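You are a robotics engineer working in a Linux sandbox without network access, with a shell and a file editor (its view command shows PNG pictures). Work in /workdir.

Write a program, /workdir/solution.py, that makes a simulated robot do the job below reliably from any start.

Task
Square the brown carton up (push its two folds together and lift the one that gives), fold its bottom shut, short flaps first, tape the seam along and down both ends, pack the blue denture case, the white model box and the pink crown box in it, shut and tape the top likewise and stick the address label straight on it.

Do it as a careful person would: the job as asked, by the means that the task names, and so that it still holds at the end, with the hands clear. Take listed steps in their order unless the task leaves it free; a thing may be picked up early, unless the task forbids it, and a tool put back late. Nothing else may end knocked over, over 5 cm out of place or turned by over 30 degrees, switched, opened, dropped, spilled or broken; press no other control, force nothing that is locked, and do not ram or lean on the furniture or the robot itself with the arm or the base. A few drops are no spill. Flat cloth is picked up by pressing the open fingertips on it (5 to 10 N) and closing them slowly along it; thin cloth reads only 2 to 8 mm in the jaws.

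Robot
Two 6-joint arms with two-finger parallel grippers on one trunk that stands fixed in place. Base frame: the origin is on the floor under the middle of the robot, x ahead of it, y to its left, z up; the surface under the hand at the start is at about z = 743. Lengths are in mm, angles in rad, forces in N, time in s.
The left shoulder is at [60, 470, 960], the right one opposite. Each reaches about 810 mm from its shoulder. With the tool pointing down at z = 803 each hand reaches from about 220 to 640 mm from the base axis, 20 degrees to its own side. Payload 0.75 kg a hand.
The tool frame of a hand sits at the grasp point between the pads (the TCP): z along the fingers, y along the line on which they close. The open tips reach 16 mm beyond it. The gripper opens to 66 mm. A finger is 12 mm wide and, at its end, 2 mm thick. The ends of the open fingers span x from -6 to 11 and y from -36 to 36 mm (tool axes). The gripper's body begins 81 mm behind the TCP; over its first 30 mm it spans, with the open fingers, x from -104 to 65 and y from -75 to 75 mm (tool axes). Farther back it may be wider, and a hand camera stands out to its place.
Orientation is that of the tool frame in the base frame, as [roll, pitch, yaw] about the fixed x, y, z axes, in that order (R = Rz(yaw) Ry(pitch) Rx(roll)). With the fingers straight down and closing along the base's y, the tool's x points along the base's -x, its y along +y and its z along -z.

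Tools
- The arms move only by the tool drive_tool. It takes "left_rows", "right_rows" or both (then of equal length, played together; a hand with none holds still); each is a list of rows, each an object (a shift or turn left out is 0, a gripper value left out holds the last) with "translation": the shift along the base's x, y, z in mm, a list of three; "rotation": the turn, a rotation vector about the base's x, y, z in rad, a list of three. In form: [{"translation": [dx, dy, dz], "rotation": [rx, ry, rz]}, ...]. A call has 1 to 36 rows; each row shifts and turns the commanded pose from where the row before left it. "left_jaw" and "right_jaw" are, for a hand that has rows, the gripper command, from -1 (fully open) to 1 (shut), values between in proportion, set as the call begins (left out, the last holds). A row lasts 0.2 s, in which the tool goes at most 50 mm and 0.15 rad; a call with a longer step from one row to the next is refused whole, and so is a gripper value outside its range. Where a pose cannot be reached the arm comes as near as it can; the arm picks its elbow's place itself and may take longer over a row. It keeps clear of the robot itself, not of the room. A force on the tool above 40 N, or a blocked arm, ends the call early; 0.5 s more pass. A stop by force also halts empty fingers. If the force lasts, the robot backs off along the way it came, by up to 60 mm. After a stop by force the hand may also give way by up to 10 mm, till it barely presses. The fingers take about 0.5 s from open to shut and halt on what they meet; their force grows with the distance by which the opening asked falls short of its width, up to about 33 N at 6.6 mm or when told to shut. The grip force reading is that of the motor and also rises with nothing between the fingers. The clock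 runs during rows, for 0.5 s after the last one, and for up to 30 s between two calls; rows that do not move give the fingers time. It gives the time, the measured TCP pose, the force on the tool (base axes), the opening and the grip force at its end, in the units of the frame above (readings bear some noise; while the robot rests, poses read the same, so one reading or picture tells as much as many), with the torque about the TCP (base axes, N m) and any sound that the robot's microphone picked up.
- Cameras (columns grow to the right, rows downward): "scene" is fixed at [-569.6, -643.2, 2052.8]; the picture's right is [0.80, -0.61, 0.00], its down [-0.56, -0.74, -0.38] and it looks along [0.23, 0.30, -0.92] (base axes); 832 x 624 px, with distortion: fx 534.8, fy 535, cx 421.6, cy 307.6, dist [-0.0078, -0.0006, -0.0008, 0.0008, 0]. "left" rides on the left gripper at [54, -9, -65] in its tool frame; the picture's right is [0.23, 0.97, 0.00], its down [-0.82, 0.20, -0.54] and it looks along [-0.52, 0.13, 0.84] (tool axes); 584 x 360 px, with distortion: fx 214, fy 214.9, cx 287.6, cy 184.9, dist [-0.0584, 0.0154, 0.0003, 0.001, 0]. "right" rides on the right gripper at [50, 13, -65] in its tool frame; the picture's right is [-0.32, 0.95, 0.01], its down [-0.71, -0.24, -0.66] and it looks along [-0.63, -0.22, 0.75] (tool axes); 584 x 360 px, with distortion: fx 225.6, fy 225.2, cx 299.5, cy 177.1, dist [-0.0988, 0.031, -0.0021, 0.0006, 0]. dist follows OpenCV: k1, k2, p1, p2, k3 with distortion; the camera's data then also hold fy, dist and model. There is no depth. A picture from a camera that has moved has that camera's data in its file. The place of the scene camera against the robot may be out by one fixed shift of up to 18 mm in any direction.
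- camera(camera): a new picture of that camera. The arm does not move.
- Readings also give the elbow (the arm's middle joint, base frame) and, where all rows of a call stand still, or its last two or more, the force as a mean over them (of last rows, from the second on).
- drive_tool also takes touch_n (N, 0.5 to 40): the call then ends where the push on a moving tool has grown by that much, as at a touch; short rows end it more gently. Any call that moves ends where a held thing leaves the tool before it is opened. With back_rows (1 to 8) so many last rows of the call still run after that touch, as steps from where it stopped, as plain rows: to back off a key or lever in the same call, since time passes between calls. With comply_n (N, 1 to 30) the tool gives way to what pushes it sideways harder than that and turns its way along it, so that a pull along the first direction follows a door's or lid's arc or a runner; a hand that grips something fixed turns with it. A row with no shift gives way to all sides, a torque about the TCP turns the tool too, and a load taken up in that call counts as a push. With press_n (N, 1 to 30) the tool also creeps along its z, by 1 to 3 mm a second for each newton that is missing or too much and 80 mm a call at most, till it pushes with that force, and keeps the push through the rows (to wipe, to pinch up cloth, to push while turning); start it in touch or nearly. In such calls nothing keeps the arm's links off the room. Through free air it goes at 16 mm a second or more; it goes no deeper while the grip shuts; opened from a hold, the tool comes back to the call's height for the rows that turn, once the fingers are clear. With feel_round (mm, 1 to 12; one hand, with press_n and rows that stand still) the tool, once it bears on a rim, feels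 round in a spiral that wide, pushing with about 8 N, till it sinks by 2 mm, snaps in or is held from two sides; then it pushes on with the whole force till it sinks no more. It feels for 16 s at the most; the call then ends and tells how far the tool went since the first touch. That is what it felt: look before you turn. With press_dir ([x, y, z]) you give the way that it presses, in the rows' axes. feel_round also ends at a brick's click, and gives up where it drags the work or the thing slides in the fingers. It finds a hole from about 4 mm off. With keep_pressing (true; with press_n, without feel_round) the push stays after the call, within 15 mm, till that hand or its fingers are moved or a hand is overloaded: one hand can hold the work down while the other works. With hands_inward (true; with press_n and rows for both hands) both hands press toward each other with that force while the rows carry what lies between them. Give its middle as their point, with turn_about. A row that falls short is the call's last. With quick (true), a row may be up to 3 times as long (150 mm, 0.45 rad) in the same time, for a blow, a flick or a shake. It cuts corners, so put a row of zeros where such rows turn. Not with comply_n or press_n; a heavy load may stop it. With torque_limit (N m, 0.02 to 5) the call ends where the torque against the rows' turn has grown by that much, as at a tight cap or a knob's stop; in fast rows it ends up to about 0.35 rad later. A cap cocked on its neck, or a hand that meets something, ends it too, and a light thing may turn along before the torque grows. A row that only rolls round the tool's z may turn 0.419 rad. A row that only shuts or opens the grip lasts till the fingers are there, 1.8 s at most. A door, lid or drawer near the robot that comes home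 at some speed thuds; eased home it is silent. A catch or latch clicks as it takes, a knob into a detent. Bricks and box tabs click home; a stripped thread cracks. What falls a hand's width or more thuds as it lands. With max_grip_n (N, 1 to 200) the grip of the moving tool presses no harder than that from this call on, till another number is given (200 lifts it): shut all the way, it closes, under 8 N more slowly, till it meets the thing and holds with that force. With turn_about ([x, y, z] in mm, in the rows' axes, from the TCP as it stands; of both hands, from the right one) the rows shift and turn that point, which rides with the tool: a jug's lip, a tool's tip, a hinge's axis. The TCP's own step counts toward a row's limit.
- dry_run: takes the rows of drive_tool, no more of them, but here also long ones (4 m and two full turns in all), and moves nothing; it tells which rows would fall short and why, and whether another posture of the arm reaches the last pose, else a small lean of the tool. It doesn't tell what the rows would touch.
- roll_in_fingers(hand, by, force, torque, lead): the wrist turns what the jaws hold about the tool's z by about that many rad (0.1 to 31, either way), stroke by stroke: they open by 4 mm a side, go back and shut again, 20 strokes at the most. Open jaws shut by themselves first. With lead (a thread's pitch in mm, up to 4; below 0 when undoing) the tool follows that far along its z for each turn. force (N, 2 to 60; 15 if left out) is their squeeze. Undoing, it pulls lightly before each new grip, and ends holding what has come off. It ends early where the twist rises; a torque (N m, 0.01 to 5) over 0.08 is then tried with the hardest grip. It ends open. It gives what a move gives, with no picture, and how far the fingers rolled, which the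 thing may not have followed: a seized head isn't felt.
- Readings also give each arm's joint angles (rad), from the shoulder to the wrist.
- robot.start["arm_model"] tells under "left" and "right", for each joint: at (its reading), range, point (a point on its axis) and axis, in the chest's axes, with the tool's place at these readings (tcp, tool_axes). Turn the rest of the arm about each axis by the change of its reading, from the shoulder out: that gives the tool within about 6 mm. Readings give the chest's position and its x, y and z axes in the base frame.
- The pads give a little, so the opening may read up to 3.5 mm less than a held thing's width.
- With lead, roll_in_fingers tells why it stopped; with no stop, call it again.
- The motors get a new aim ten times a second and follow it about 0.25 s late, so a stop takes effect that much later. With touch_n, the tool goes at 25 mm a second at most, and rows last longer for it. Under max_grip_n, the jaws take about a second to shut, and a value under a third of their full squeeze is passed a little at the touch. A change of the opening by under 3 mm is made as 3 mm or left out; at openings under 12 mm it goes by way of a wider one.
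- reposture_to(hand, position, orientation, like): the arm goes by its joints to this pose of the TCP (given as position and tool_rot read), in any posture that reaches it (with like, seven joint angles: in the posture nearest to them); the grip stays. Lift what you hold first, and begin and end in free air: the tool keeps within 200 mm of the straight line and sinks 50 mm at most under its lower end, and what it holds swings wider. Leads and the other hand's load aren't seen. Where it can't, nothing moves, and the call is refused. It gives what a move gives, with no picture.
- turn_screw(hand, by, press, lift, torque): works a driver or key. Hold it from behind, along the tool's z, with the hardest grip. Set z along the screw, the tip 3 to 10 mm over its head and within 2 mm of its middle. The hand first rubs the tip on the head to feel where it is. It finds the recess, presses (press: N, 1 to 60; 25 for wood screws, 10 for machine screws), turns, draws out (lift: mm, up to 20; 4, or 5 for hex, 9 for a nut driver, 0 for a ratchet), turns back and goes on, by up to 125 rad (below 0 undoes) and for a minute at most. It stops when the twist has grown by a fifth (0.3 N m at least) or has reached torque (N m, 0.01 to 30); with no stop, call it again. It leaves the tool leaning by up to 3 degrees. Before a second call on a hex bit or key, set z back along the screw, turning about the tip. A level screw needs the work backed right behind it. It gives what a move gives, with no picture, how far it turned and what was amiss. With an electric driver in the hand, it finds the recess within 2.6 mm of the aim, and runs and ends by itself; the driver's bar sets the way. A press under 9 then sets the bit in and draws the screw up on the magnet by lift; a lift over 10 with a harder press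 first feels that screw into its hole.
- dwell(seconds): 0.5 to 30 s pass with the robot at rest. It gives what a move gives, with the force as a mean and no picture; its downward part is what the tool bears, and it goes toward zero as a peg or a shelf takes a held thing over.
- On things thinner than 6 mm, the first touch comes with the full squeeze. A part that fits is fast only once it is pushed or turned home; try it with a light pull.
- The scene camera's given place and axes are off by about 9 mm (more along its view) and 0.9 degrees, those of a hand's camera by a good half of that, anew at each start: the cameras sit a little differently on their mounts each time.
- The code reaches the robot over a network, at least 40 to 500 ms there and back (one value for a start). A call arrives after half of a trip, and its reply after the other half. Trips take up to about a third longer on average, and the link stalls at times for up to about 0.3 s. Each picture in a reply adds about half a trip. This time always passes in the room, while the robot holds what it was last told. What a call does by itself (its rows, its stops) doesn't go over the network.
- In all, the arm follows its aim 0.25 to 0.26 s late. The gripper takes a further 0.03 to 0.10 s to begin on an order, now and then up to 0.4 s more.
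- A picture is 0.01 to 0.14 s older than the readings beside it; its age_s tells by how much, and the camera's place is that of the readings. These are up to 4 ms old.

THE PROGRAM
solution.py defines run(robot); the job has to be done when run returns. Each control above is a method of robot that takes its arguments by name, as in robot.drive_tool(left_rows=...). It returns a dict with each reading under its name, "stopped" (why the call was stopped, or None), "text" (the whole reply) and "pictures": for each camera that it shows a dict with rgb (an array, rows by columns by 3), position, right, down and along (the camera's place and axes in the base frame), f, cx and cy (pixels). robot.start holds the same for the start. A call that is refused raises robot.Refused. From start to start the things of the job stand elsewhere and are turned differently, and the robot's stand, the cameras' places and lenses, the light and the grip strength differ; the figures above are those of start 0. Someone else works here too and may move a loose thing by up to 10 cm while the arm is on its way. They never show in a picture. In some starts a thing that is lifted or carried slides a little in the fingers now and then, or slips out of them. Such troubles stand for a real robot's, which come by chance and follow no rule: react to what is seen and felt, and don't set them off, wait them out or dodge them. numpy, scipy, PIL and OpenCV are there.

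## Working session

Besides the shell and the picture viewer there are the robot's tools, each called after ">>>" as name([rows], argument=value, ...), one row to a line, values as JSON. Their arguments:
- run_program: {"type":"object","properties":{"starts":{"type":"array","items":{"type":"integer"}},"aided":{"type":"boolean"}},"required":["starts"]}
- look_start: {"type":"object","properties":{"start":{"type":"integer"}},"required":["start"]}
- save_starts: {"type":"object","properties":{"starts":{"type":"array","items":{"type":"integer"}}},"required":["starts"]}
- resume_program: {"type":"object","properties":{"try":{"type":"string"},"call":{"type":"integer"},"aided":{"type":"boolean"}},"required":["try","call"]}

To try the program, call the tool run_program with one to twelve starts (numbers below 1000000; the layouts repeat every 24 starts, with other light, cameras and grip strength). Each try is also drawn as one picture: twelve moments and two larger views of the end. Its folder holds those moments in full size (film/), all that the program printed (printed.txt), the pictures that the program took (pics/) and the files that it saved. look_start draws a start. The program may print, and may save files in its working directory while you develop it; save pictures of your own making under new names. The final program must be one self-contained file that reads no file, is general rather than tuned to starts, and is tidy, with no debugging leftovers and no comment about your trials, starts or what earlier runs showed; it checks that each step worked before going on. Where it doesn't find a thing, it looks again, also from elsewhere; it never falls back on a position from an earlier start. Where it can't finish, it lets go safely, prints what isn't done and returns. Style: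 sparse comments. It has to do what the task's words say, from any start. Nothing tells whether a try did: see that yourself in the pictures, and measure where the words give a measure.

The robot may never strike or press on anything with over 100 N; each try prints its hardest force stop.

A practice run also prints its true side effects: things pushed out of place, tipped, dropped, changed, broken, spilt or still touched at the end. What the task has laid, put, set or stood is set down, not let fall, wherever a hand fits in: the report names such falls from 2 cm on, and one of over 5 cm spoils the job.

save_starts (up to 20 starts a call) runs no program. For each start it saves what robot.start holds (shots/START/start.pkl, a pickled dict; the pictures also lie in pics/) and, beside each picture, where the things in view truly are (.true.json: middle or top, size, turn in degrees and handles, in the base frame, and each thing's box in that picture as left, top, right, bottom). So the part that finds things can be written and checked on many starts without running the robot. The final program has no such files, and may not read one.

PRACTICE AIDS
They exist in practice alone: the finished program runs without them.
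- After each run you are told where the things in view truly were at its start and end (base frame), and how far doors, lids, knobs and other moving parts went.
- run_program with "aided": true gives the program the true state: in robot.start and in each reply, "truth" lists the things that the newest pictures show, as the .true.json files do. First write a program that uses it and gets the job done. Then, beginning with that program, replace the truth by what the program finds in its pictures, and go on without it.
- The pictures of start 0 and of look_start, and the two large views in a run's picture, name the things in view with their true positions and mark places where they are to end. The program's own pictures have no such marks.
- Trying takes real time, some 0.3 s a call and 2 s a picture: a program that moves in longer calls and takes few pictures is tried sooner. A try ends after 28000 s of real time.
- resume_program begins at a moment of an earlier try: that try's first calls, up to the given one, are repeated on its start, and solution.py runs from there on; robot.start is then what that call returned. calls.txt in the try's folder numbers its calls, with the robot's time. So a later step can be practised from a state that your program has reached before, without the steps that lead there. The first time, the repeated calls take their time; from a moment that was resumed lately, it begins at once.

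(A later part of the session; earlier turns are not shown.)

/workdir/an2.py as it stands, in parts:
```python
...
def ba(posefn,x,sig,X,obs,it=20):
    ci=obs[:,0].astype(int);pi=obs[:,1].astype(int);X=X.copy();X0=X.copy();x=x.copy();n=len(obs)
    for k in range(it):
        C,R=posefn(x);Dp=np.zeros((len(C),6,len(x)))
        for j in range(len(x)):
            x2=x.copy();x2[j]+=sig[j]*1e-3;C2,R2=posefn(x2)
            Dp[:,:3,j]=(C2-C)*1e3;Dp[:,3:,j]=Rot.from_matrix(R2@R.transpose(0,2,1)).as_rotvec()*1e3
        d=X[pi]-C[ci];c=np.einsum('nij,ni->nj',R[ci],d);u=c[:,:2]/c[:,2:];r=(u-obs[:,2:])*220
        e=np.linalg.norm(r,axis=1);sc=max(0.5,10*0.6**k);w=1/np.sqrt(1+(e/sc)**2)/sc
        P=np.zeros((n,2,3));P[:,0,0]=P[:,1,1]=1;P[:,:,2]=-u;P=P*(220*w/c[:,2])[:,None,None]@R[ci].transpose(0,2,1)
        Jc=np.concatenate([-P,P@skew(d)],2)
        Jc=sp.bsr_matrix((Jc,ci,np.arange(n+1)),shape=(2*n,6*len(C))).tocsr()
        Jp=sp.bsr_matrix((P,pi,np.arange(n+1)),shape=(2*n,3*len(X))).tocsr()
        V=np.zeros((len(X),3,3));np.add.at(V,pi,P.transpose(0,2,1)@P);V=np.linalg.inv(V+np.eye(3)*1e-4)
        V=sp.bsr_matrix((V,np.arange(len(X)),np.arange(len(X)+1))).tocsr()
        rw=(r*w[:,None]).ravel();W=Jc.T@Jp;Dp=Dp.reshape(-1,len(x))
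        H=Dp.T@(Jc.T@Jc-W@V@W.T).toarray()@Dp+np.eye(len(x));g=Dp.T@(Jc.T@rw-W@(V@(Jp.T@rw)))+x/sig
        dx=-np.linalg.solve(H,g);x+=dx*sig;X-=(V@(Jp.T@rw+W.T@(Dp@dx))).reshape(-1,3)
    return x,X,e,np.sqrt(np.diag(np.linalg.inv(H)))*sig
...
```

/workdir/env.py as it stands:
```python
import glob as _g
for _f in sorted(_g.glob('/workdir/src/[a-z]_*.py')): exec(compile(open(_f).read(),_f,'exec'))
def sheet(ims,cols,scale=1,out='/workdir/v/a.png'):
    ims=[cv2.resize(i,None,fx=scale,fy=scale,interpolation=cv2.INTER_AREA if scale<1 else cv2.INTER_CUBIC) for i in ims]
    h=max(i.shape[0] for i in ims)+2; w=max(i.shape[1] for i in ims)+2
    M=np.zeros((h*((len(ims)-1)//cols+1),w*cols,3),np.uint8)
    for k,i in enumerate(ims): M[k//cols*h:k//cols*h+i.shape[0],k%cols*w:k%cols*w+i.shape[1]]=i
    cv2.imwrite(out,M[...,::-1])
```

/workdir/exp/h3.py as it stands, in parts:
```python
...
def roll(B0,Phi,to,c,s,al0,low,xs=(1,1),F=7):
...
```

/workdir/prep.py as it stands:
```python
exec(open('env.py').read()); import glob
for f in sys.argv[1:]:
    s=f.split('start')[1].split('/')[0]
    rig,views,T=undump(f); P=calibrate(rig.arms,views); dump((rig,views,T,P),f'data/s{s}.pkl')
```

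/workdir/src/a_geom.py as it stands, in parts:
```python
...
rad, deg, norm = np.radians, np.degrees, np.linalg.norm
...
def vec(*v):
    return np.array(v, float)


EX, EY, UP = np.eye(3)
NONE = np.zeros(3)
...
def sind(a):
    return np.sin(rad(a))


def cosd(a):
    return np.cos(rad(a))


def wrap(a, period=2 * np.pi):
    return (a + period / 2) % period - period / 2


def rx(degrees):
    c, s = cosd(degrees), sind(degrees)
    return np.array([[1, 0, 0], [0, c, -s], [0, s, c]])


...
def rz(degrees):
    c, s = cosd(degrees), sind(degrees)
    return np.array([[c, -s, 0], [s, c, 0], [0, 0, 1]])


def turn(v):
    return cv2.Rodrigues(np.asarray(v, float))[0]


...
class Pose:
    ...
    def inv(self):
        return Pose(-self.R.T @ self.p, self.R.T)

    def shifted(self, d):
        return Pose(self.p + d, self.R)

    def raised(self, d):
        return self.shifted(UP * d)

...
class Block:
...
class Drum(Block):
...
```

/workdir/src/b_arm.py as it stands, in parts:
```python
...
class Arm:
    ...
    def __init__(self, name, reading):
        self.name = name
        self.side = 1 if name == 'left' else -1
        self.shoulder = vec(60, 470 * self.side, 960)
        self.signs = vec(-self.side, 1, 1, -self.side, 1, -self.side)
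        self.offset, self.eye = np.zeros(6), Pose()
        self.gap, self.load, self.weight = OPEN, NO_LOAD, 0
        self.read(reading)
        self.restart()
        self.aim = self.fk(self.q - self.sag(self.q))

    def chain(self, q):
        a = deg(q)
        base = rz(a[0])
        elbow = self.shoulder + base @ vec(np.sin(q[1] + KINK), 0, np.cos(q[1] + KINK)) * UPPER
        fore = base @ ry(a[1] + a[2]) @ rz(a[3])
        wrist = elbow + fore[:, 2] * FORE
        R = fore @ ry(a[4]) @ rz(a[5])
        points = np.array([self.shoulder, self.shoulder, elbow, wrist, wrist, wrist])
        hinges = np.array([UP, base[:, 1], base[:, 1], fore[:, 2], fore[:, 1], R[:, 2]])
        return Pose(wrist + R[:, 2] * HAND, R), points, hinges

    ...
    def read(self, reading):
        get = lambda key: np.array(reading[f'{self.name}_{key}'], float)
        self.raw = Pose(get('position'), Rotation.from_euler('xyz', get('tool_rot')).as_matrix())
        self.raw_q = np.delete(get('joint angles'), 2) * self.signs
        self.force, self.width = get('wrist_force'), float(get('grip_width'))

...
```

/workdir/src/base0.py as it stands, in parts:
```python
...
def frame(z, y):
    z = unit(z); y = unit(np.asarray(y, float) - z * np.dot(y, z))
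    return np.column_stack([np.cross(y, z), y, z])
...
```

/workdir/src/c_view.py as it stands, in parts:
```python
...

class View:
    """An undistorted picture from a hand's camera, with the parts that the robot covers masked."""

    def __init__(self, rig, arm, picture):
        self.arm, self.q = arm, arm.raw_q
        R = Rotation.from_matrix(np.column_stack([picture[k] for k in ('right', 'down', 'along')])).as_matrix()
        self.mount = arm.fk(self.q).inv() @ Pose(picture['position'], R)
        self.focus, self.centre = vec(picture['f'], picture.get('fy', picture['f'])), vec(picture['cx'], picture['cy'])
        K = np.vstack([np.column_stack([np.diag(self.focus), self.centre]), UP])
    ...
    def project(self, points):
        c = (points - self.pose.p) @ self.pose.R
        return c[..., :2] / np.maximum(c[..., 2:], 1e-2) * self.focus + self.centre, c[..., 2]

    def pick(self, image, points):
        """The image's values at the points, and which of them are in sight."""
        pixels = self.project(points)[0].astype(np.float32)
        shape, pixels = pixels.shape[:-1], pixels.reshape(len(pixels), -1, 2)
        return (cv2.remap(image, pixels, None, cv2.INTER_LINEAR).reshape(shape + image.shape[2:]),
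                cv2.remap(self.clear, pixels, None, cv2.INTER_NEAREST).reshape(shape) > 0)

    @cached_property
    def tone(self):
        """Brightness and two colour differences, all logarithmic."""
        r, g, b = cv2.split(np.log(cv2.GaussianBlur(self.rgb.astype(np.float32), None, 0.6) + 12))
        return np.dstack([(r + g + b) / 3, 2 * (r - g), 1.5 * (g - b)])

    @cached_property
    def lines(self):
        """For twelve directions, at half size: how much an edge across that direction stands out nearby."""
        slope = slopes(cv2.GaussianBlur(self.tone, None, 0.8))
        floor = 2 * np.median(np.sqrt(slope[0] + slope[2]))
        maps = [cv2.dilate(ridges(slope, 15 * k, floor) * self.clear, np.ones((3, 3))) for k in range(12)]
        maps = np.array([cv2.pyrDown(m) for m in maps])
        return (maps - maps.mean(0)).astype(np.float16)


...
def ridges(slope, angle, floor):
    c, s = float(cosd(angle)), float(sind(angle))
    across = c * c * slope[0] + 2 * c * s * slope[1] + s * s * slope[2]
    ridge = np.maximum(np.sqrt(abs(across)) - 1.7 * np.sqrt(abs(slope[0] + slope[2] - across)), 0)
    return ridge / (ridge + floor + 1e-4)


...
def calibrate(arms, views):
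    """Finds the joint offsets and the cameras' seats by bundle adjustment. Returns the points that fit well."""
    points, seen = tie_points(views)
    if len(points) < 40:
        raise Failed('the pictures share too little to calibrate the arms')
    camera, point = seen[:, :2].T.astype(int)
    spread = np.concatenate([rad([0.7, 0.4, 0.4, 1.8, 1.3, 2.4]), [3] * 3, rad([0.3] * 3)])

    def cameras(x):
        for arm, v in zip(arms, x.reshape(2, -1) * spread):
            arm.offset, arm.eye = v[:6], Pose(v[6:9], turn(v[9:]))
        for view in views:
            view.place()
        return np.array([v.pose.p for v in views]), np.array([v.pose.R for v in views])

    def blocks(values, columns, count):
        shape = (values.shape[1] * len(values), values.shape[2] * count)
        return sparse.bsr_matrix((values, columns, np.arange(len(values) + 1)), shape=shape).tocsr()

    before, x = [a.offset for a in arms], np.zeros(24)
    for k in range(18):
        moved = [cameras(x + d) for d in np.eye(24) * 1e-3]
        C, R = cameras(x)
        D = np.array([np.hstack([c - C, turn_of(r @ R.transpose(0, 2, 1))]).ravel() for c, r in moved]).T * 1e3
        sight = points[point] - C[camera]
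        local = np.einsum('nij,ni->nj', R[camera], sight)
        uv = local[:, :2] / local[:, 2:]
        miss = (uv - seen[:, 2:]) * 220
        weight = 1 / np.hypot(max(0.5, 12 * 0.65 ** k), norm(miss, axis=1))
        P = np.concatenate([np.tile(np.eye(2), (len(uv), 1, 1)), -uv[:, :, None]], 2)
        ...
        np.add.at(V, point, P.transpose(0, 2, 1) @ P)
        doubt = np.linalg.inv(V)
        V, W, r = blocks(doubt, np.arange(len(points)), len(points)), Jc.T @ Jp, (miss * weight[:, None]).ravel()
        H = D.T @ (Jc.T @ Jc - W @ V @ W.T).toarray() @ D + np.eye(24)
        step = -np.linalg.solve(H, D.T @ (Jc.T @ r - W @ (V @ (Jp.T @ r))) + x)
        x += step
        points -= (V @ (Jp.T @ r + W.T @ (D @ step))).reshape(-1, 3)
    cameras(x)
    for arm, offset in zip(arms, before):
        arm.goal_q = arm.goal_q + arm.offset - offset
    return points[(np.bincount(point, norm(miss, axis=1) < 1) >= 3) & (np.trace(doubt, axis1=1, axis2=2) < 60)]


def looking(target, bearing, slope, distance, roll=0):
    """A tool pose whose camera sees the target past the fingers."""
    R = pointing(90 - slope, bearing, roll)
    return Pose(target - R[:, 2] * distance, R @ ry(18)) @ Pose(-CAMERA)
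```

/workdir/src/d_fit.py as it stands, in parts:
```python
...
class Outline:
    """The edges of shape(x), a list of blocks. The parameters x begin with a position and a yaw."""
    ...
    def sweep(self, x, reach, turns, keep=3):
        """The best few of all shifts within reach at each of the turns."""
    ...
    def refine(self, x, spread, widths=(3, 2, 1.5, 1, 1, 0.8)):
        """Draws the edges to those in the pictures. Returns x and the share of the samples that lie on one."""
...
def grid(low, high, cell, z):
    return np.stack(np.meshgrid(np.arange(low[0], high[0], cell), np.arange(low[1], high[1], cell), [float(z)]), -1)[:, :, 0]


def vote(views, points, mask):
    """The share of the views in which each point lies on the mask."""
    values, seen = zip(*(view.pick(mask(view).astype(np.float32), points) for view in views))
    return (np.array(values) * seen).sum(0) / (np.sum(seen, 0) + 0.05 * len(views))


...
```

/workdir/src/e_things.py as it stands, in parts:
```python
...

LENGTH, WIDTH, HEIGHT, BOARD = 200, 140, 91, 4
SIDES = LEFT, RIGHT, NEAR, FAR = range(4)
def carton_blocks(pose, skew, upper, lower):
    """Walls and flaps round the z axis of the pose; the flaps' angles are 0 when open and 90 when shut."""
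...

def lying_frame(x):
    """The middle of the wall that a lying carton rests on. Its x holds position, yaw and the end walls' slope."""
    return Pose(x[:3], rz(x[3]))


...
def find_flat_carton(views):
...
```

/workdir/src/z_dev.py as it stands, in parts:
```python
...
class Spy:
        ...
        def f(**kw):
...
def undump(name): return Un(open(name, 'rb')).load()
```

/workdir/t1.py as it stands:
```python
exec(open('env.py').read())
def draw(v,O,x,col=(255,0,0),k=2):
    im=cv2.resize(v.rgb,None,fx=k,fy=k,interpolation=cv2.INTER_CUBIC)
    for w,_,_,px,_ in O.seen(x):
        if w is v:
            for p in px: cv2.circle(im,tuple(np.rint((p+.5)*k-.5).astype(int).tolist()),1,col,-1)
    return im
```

View /workdir/v/a.png

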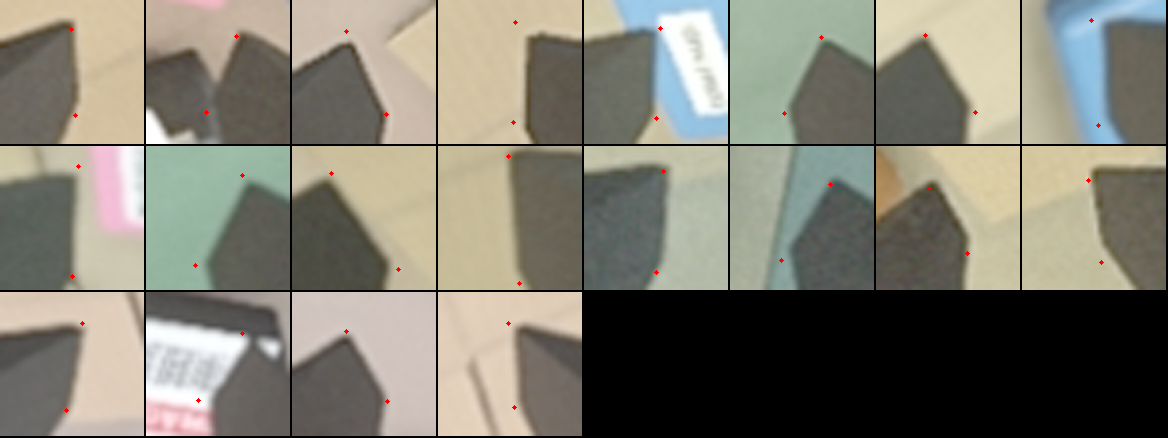

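```bash
cd /workdir && export OMP_NUM_THREADS=1 && python3 - <<'E'
s=open('src/b_arm.py').read()
s=s.replace("self.offset, self.eye = np.zeros(6), Pose()","self.offset, self.seat, self.eye = np.zeros(6), NONE, Pose()")
s=s.replace("self.raw = Pose(get('position'),","self.raw = Pose(get('position') + self.seat,")
s=s.replace('''    def chain(self, q):''','''    def adjust(self, offset, seat, eye):
        shift = seat - self.seat
        self.shoulder, self.raw, self.aim = self.shoulder + shift, self.raw.shifted(shift), self.aim.shifted(shift)
        self.goal_q = self.goal_q + offset - self.offset
        self.offset, self.seat, self.eye = offset, seat, eye

    def chain(self, q):''')
open('src/b_arm.py','w').write(s)
s=open('src/c_view.py').read()
s=s.replace("[3] * 3, rad([0.3] * 3)])","[3] * 6, rad([0.3] * 3)])").replace("arm.offset, arm.eye = v[:6], Pose(v[6:9], turn(v[9:]))","arm.adjust(v[:6], v[6:9], Pose(v[9:12], turn(v[12:])))")
s=s.replace("    before, x = [a.offset for a in arms], np.zeros(24)\n","    x = np.zeros(2 * len(spread))\n").replace("np.eye(24)","np.eye(len(x))")
s=s.replace("""    for arm, offset in zip(arms, before):
        arm.goal_q = arm.goal_q + arm.offset - offset
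""","").replace("Finds the joint offsets and the cameras' seats","Finds the joint offsets and the seats of arms and cameras")
s=s.replace('''    @cached_property
    def lines(self):''','''    @cached_property
    def hsv(self):
        return cv2.cvtColor((self.rgb / self.arm.white).astype(np.float32), cv2.COLOR_RGB2HSV)

    def hue(self, middle, spread, saturation, value=0.2):
        return (abs(wrap(self.hsv[..., 0] - middle, 360)) < spread) & (self.hsv[..., 1] > saturation) & (self.hsv[..., 2] > value)

    def pale(self, value=0.7):
        return (self.hsv[..., 1] < 0.11) & (self.hsv[..., 2] > value)

    @cached_property
    def lines(self):''')
s=s.replace('''def looking(''','''def balance(arm, views):
    """Takes the brightest of the nearly grey things in an arm's views for white."""
    pixels = np.vstack([view.rgb[::3, ::3].reshape(-1, 3) for view in views if view.arm is arm])
    pixels = pixels[pixels.max(1) < 250]
    arm.white = np.median(pixels[pixels.min(1) >= np.percentile(pixels.min(1), 98.5)], axis=0)


def looking(''')
open('src/c_view.py','w').write(s)
s=open('prep.py').read().replace("P=calibrate(rig.arms,views);","Arm.seat=NONE; P=calibrate(rig.arms,views); [balance(a,views) for a in rig.arms];")
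open('prep.py','w').write(s)
E
ls runs/06[23]_*/views.pkl | xargs -P2 -n6 python3 prep.py
python3 - <<'E'
exec(open('t1.py').read())
np.set_printoptions(precision=2)
for s in [0,1,2,3,5,7,9,10,14,17,20]:
    rig,views,T,P=undump(f'data/s{s}.pkl'); x,sh=find_flat_carton(views); c=T['brown carton']; D=lying_frame(x)@Pose(vec(*c['centre'])-2*UP,rz(c['yaw'])).inv()
    out=[]
    for n,p in (('blue denture case',(0,20,0)),('white model box',(0,-18,0)),('white model box',(0,19,0)),('pink crown box',(0,13,0)),('address label',(0,20,0)),('red tape gun',(36,7,0)),('red tape gun',(36,-39,0)),('brown carton',(100,0,9)),('brown carton',(100,140,0))):
        t=T[n]; B=D@Pose(t['centre'],rz(t['yaw'])).raised(t['size'][2]/2 if n[:2]!='br' else 0)@vec(p)
        h=np.array([a[0] for v in views for a,ok in [v.pick(v.hsv,B)] if ok[0]]); h[:,0]=(h[:,0]+60)%360-60; h=np.median(h,0); out.append('%d/%d/%d'%(h[0],h[1]*100,h[2]*100))
    print(s,*[a.white.astype(int) for a in rig.arms],*out)
E
```

```text
0 [240 243 212] [232 244 223] 214/52/95 245/11/118 163/49/69 -22/32/96 245/10/116 3/61/91 34/48/83 35/31/86 36/25/73
1 [244 243 240] [235 245 214] 214/47/106 242/6/106 158/43/77 -37/27/100 238/3/106 7/65/101 35/43/92 34/33/85 46/21/91
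2 [238 240 245] [243 239 240] 211/49/97 194/4/104 159/47/66 -23/35/92 165/1/105 -1/59/98 32/48/89 31/32/85 22/16/70
3 [225 230 239] [228 234 222] 211/47/100 27/3/108 162/48/74 -27/37/105 -10/7/107 -6/62/89 30/54/72 33/32/82 44/24/73
5 [223 240 212] [228 227 199] 214/54/86 238/12/119 160/46/72 -22/39/105 274/10/118 3/61/90 33/44/88 30/29/78 23/14/79
7 [236 239 234] [236 244 236] 212/52/106 274/2/107 155/43/73 -28/36/102 270/2/107 5/63/99 33/51/85 34/30/79 42/19/68
9 [233 223 212] [240 229 207] 210/57/80 206/2/104 162/45/59 -16/42/84 211/3/93 5/68/83 42/38/71 32/32/72 53/24/59
10 [240 233 210] [240 238 226] 210/59/88 231/5/109 160/43/69 -24/39/97 231/6/111 0/65/84 32/56/78 37/35/73 24/25/67
14 [208 236 234] [233 233 207] 210/52/83 226/3/108 158/49/63 -22/36/95 220/4/102 0/56/93 31/52/77 39/36/72 46/21/64
17 [223 239 218] [221 219 199] 210/57/94 233/8/116 161/49/72 -24/40/104 222/5/109 2/66/91 32/64/83 34/37/80 13/16/70
20 [230 240 237] [234 239 208] 210/59/82 265/3/106 153/52/68 -26/37/98 266/3/106 6/67/89 34/58/60 41/36/71 37/27/72
```

```bash
cd /workdir && export OMP_NUM_THREADS=1 && python3 - <<'E'
s=open('src/d_fit.py').read()
s=s[:s.index("def vote(")]+'''def vote(views, points, colour):
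    """The share of the views in which each point has the colour."""
    values, seen = zip(*(view.pick(view.mask(colour).astype(np.float32), points) for view in views))
    return (np.array(values) * seen).sum(0) / (np.sum(seen, 0) + 0.03 * len(views))


def match(points, marks, yaws):
    """Where on a level grid a pattern fits best. Its marks are lines, each with a map that is high along them."""
    cell, best = points[0, 1, 0] - points[0, 0, 0], (-1, None)
    for yaw in yaws:
        score = 1
        for lines, layer in marks:
            dots = np.vstack([np.linspace(a, b, int(norm(vec(*a) - b)) + 1) for a, b in lines]) @ rz(yaw)[:2, :2].T / cell
            half = int(abs(dots).max()) + 1.5
            kernel = np.histogram2d(dots[:, 1], dots[:, 0], np.arange(-half, half + 1))[0] / len(dots)
            layer = (layer(yaw) if callable(layer) else layer).astype(np.float32)
            score = score * cv2.filter2D(layer, -1, kernel, borderType=cv2.BORDER_CONSTANT)
        if score.max() > best[0]:
            best = score.max(), Pose(points.reshape(-1, 3)[score.argmax()], rz(yaw))
    return best[1], abs(best[0]) ** (1 / len(marks))


def loop(corners):
    return list(zip(corners, np.roll(corners, 1, 0)))


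def oblong(length, width, y=0):
    return loop(vec((1, 1), (1, -1), (-1, -1), (-1, 1)) * (length / 2, width / 2) + (0, y))


def circle(radius):
    return loop([rz(a)[:2, 0] * radius for a in range(0, 360, 30)])


'''
open('src/d_fit.py','w').write(s)
s=open('src/c_view.py').read()
a=s.index("    @cached_property\n    def hsv"); b=s.index("    @cached_property\n    def lines")
s=s[:a]+'''    def mask(self, colour):
        hue, saturation, value = cv2.split(cv2.cvtColor((self.rgb / self.arm.white).astype(np.float32), cv2.COLOR_RGB2HSV))
        if colour == 'white':
            return (saturation < np.where(hue > 150, 0.2, 0.12)) & (value > 0.6)
        middle, spread, least = HUES[colour]
        return (abs(wrap(hue - middle, 360)) < spread) & (saturation > least) & (value > 0.25)

'''+s[b:]
s=s.replace("class View:","HUES = {'blue': (212, 18, 0.3), 'green': (158, 22, 0.25), 'pink': (335, 22, 0.18), 'red': (0, 17, 0.42), 'brown': (34, 15, 0.27)}\n\n\nclass View:")
open('src/c_view.py','w').write(s)
s=open('src/e_things.py').read()
s=s[:s.index("def lying_frame")]+'''def frame(x):
    return Pose(x[:3], rz(x[3]))


def lying(x):
    """The carton on its side: the middle of the wall that it rests on, its yaw, and the slope of its end walls."""
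    middle = Pose((WIDTH / 2 * cosd(x[4]), 0, WIDTH / 2 * sind(x[4]) + BOARD), rx(90))
    return carton_blocks(frame(x) @ middle, 90 - x[4], [0] * 4, [0] * 4)


def find_flat_carton(views):
    creases = [((-170, y), (170, y)) for y in (-115, -44, 44, 115)]
    folds = [((x, -115), (x, 115)) for x in (-170, 170)] + [((x, 45 * s), (x, 115 * s)) for x in (-34, -26) for s in (-1, 1)]
    found = []
    for z in (-2, 8, 18):
        points = grid((130, -560), (760, 340), 4, BENCH + z)
        tones, seen = zip(*(view.pick(view.tone, points) for view in views))
        seen = ndimage.binary_erosion(seen, np.ones((1, 3, 3)))[..., None]
        u, v = ((g * seen).sum(0) / (seen.sum(0) + 1) for g in np.gradient(tones, axis=(2, 1)))
        slope = [(a * b).sum(-1).astype(np.float32) for a, b in ((u, u), (u, v), (v, v))]
        found.append(match(points, [(folds, lambda yaw: ridges(slope, yaw, 0.02)),
                                    (creases, lambda yaw: ridges(slope, yaw + 90, 0.02))], range(-170, 10, 2)))
    pose, _ = max(found, key=lambda f: f[1])
    x = vec(*pose @ vec(-70, 0, -10), pose.yaw, 2)
    return Outline(lying, x, views, step=16).refine(x, (9, 9, 9, 3, 0))


class Box:
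    """One of the things to pack. Its x holds the middle of its bottom, its yaw and its size."""

    def __init__(self, name, size, colour, patch_colour, patch):
        self.name, self.size, self.colour, self.patch_colour, self.patch = name, vec(*size), colour, patch_colour, patch
        self.x = None

    def blocks(self, x):
        length, width, y = self.patch * x[[4, 5, 5]]
        return [Block(frame(x).raised(x[6] / 2), x[4:7]), Block(frame(x) @ Pose((0, y, x[6])), (length, width, 0))]

    def find(self, views, area, floor):
        points, (length, width, y) = grid(*area, 2.5, floor + self.size[2]), self.patch * self.size[[0, 1, 1]]
        body = vote(views, points, self.colour)
        pose, score = match(points, [(oblong(0.8 * length, 0.6 * width, y), vote(views, points, self.patch_colour)),
                                     (oblong(0.85 * self.size[0], 0.75 * self.size[1] - y, -y / 2), body),
                                     (oblong(*self.size[:2] + 20), 1 - body)], range(0, 360 if y else 180, 6))
        x = vec(*pose.p[:2], floor, pose.yaw, *self.size)
        outline = Outline(self.blocks, x, nearest(views, pose.p), step=5)
        x, share = outline.refine(outline.sweep(x, 4, range(-12, 13, 4))[0], (5, 5, 0.3, 6, 3, 2, 2), (2, 1.5, 1, 0.8, 0.8))
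        return x, min(score, share)


class Label:
    """The label on its feeder; its x axis leads from the free end to the feeder."""
    name = 'address label'
    x = None

    @staticmethod
    def blocks(x):
        return [Block(frame(x), (114, 76, 0)), Block(frame(x) @ Pose(-4 * EX), (20, 62, 0))]

    def find(self, views, area, floor):
        points = grid(*area, 3, floor + 75)
        white = vote(views, points, 'white')
        pose, score = match(points, [(oblong(12, 54), vote(views, points, 'red')), (oblong(104, 68), white),
                                     (oblong(134, 96), 1 - white)], range(-90, 90, 4))
        x = vec(*pose.p, pose.yaw)
        x, share = Outline(self.blocks, x, nearest(views, pose.p)).refine(x, (5, 5, 3, 4))
        return x, min(score, share)


class Gun:
    """The tape gun. Its origin is the middle of the roller, x leads from the handle to it and z out of the hub."""
    name = 'tape gun'
    hub = vec(-106, 60, 1)
    parts = (Drum(Pose(hub), (110, 110, 50)), Drum(Pose(hub), (76, 76, 50.2)), Drum(Pose(), (23, 23, 52)),
             Block(Pose((-233, 36, 0)), (126, 21, 29)))
    x = None

    def blocks(self, x):
        return [frame(x) @ part for part in self.parts]

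    def find(self, views, area, floor):
        points = grid(*area, 4, floor + 52)
        red = vote(views, points, 'red')
        pose, score = match(points, [(circle(28), red), (circle(47), vote(views, points, 'brown')),
                                     ([((-180, -24), (-75, -24))], red), (circle(66), 1 - red)], range(0, 360, 3))
        x = vec(*pose @ (-self.hub * (1, 1, 23)), pose.yaw)
        outline = Outline(self.blocks, x, nearest(views, pose.p))
        x, share = outline.refine(outline.sweep(x, 12, range(-6, 7, 2))[0], (5, 5, 2, 4))
        return x, min(score, share)


def nearest(views, point, count=8):
    return sorted((v for v in views if v.pick(v.clear, point[None])[1][0]), key=lambda v: norm(v.pose.p - point))[:count]


'''
s=s.replace("LENGTH, WIDTH,","BENCH = 743\nLENGTH, WIDTH,",1)
open('src/e_things.py','w').write(s)
E
cat >> t1.py <<'E'
def crop(v,O,x,k=3,r=40):
    c=np.clip(v.project(np.mean([b.pose.p for b in O.shape(x)],0))[0],r,np.array(v.size)-r).astype(int); return draw(v,O,x,k=k)[(c[1]-r)*k:(c[1]+r)*k,(c[0]-r)*k:(c[0]+r)*k]
E
cat > t2.py <<'E'
exec(open('t1.py').read()); ims=[]
for s in eval(sys.argv[1]):
    rig,views,T,P=undump(f'data/s{s}.pkl'); x,sh=find_flat_carton(views); c=T['brown carton']; D=frame(x)@Pose(vec(*c['centre'])-2*UP,rz(c['yaw'])).inv(); out=['%.2f'%sh,(x[:3]-c['centre']).round().astype(int)]; t0=time.process_time()
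    for th in (Box('blue denture case',(84,58,38),'blue','white',(.62,.45,0)),Box('white model box',(78,54,46),'white','green',(1,.3,.35)),Box('pink crown box',(45,36,25),'pink','white',(.74,.45,0)),Label(),Gun()):
        y,sc=th.find(views,((150,-720),(800,450)),x[2]); t=T['red tape gun' if th.name=='tape gun' else th.name]; B=D@Pose(t['centre'],rz(t['yaw']))
        if isinstance(th,Box): B=B.raised(-t['size'][2]/2)
        if isinstance(th,Gun): B=B@Pose((143,-53,0))
        e=np.r_[B.inv()@y[:3],wrap(y[3]-B.yaw,90),y[4:]-t['size'][:len(y)-4]]
        out.append('| %.2f '%sc+' '.join('%.0f'%v for v in e))
        if s in eval(sys.argv[2]): v=nearest(views,y[:3])[0]; ims.append(crop(v,Outline(th.blocks,y,[v]),y,*((2,90) if th.name=='tape gun' else (4,45))))
    print(s,*out,'%.1fs'%(time.process_time()-t0))
sheet(ims,5,.75)
E
python3 t2.py "[0,1,2,3,5,7,9,10,14,17,20]" "[1,20]"
```

```text
0 0.55 [-3  0 -2] | 0.76 -3 1 1 -1 -5 -5 -2 | 0.92 -3 -3 -0 -0 1 -1 0 | 0.89 -1 2 2 -0 -1 -1 -2 | 0.76 2 2 0 -0 | 0.70 -0 2 -1 1 8.0s
1 0.56 [ 5 -2  0] | 0.78 0 -2 1 1 -5 -7 -0 | 0.87 -2 -0 -0 1 0 -1 0 | 0.86 1 1 1 0 -1 -2 -0 | 0.62 -1 -4 3 -0 | 0.69 2 1 -2 1 7.2s
2 0.56 [ 6  3 -3] | 0.56 -0 -1 -0 1 -2 -4 -2 | 0.83 -0 -1 -0 0 0 -1 0 | 0.85 1 0 1 -0 -0 -1 -1 | 0.66 0 -1 0 0 | 0.74 -0 -3 -2 0 7.0s
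3 0.57 [ 1 -4 -1] | 0.77 -1 -2 1 -0 -3 -7 -1 | 0.85 2 2 0 0 0 -1 0 | 0.86 -2 -2 2 -0 -1 -2 -2 | 0.67 3 -1 3 -1 | 0.76 -4 1 -1 -0 6.9s
5 0.53 [ 1 -2  0] | 0.65 -0 2 2 1 -4 -6 -4 | 0.91 -0 1 -0 0 -0 -1 -1 | 0.78 -1 -0 2 -0 -1 -2 -1 | 0.58 -0 -2 2 0 | 0.57 4 2 0 1 7.1s
7 0.54 [ 4  1 -2] | 0.76 -2 3 1 0 -4 -5 1 | 0.90 -1 -3 -0 0 0 -0 0 | 0.88 0 3 1 1 -0 -1 -1 | 0.72 -3 -4 2 0 | 0.61 3 6 -1 1 7.4s
9 0.61 [ 0  2 -4] | 0.77 -1 -1 1 0 -5 -5 -4 | 0.93 0 0 -0 0 -1 -0 -1 | 0.89 1 -0 1 -0 -1 -2 -4 | 0.71 -1 -3 -2 0 | 0.61 1 2 -3 1 7.0s
10 0.62 [ 6 -3 -1] | 0.76 0 0 2 -0 -3 -5 -3 | 0.85 -0 0 -0 0 -1 -0 -1 | 0.86 -1 0 0 -0 -1 -1 -2 | 0.79 -0 -1 1 -0 | 0.71 -0 0 -0 0 7.3s
14 0.62 [ 4 -3  1] | 0.72 -0 1 1 1 -5 -5 -1 | 0.92 1 -1 -0 -0 -1 0 -0 | 0.86 -1 0 -0 0 -1 -1 -1 | 0.78 -0 -1 1 -0 | 0.56 -15 -17 -2 -10 7.0s
17 0.61 [ 5 -3 -1] | 0.75 0 -0 2 0 -6 -5 -4 | 0.92 0 -0 0 1 0 -1 -3 | 0.92 -0 -0 1 1 -1 -2 -2 | 0.77 -0 -1 0 1 | 0.69 2 3 0 1 7.0s
20 0.50 [-5  0 -6] | 0.61 -0 -1 -1 1 0 -3 3 | 0.87 1 -0 1 -0 -1 -1 1 | 0.79 0 1 1 1 -1 -2 1 | 0.64 -1 -0 2 0 | 0.55 3 3 -2 1 7.2s
```

View /workdir/v/a.png

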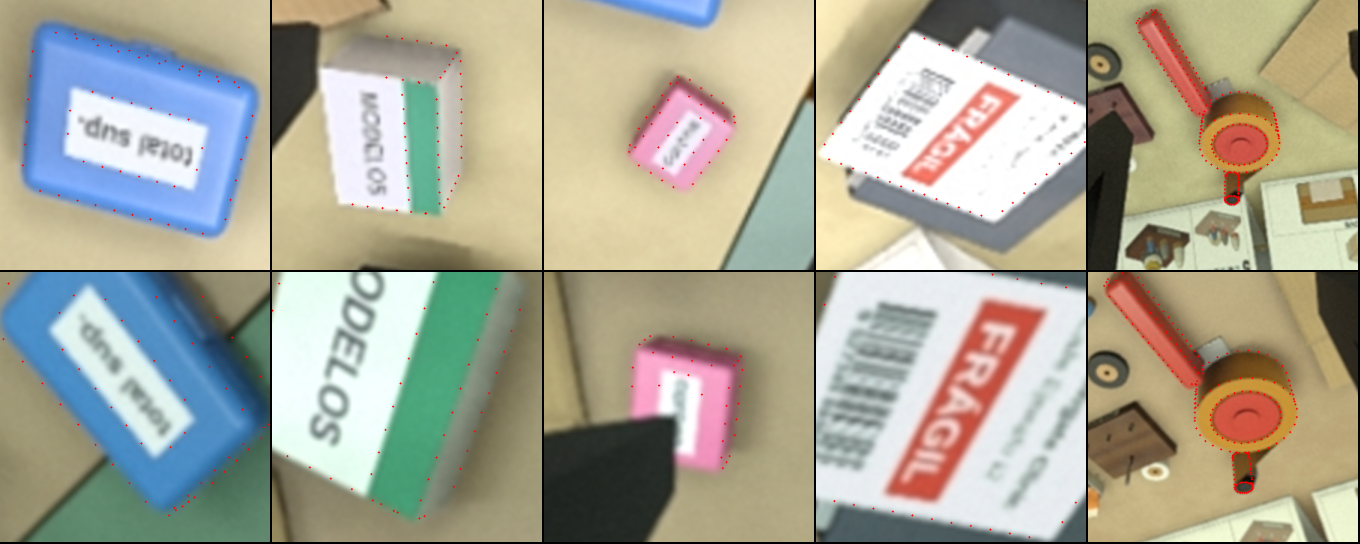

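```bash
cd /workdir && python3 - <<'E'
s=open('src/e_things.py').read()
a=s.index("    def blocks(self, x):\n        return [frame(x) @ part"); b=s.index("def nearest(")
s=s[:a]+'''    def pose(self, x):
        return frame(x) @ Pose(-self.hub)

    def blocks(self, x):
        return [self.pose(x) @ part for part in self.parts]

    def find(self, views, area, floor):
        points = grid(*area, 4, floor + 54)
        red = vote(views, points, 'red')
        pose, score = match(points, [(circle(28), red), (circle(47), vote(views, points, 'brown')), (circle(66), 1 - red),
                                     ([((-180, -24), (-75, -24))], vote(views, points - 18 * UP, 'red'))], range(0, 360, 4))
        x = vec(*pose.p[:2], floor + 29, pose.yaw)
        outline = Outline(self.blocks, x, nearest(views, pose.p))
        x, share = outline.refine(outline.sweep(x, 8, range(-12, 13, 2))[0], (5, 5, 2, 4))
        return x, min(score, share)


'''+s[b:]
open('src/e_things.py','w').write(s)
E
OMP_NUM_THREADS=1 python3 t2.py "[14]" "[14]"; ls runs/020_start3; cut -c1-170 runs/020_start3/printed.txt | head -20; cat exp/e11.py | head -20
```

```text
14 0.62 [ 4 -3  1] | 0.72 -0 1 1 1 -5 -5 -1 | 0.92 1 -1 -0 -0 -1 0 -0 | 0.86 -1 0 -0 0 -1 -1 -1 | 0.78 -0 -1 1 -0 | 0.76 -109 60 -0 0 7.3s
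a.pkl
calls.txt
film
film.png
pics
printed.txt
solution.py
40 0 0 c0 h70 [-1.0, 12.0] c15 h86 [-6.0, 2.0] c9 h79 [7.0, 8.0]
40 5 0 c0 h70 [2.0, 10.0] c14 h86 [-6.0, 2.0] c8 h79 [7.0, 9.0]
40 15 0 c0 h71 [-0.0, 10.0] c13 h85 [-6.0, 3.0] c7 h78 [7.0, 8.0]
40 35 0 c-1 h70 [-1.0, 10.0] c14 h87 [-5.0, 1.0] c6 h78 [5.0, 9.0]
40 -15 0 c0 h70 [-2.0, 10.0] c10 h84 [-8.0, 3.0] c6 h78 [8.0, 10.0]
40 0 15 c0 h70 [1.0, 8.0] c8 h85 [-7.0, 1.0] c0 h79 [7.0, 9.0]
0 0 0 c0 h68 [-1.0, 12.0] c11 h83 [-7.0, 3.0] c6 h78 [8.0, 9.0]
0 20 0 c0 h70 [1.0, 8.0] c8 h84 [-6.0, 2.0] c3 h79 [5.0, 10.0]
0 0 20 c0 h70 [0.0, 12.0] c9 h85 [-7.0, -0.0] c4 h79 [7.0, 8.0]
saved a at call 72
def run(robot):
    setup(robot); load('015_start3/c')
    lookat(L,vec(330,150,1000),(430,-100,800))
    def rep(tag):
        T=spy.T; print(tag,'tips %.0f,%.0f %.0f,%.0f'%(*(C.inv()@L.tip)[::2],*(C.inv()@R.tip)[::2]),'walls %d %d'%(T['brown carton left wall']['centre'][2]-815,T['brown carton right wall']['centre'][2]-815),'th',int(ang()))
    first=1
    for al,F,xs in ((45,2.5,(1,1)),(45,5,(1,1)),(25,2.5,(1,1)),(25,7,(1,1))):
        B=boxpose(); B.R=C.R@rx(rad(-90))
        H=lambda dz,out=0:{a:clamp(B.shifted(UP*dz),s,vec(0,-30,0),vec(0,-1,0),al,out,x) for a,s,x in((L,-1,xs[0]),(R,1,xs[1]))}
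        if first: rig.swing({a:a.plan([p,H(0)[a]])[1][0] for a,p in H(110,25).items()},gaps={L:60,R:60}); first=0
        rig.move(H(0,15)); rig.move(H(0),step=5)
        rig.play({},pushes={L:B.R[:,0]*F,R:-B.R[:,0]*F},hold=3); rep('clamp %d %d'%(al,F))
        for dz in (4,8,14,25,0):
            rig.move(H(dz),step=3); rep(' %d'%dz)
            if abs(ang()-88)>10 and dz: rig.move(H(0),step=5); break
        rig.move(H(0,15),pushes=free()); rep(' off')
```

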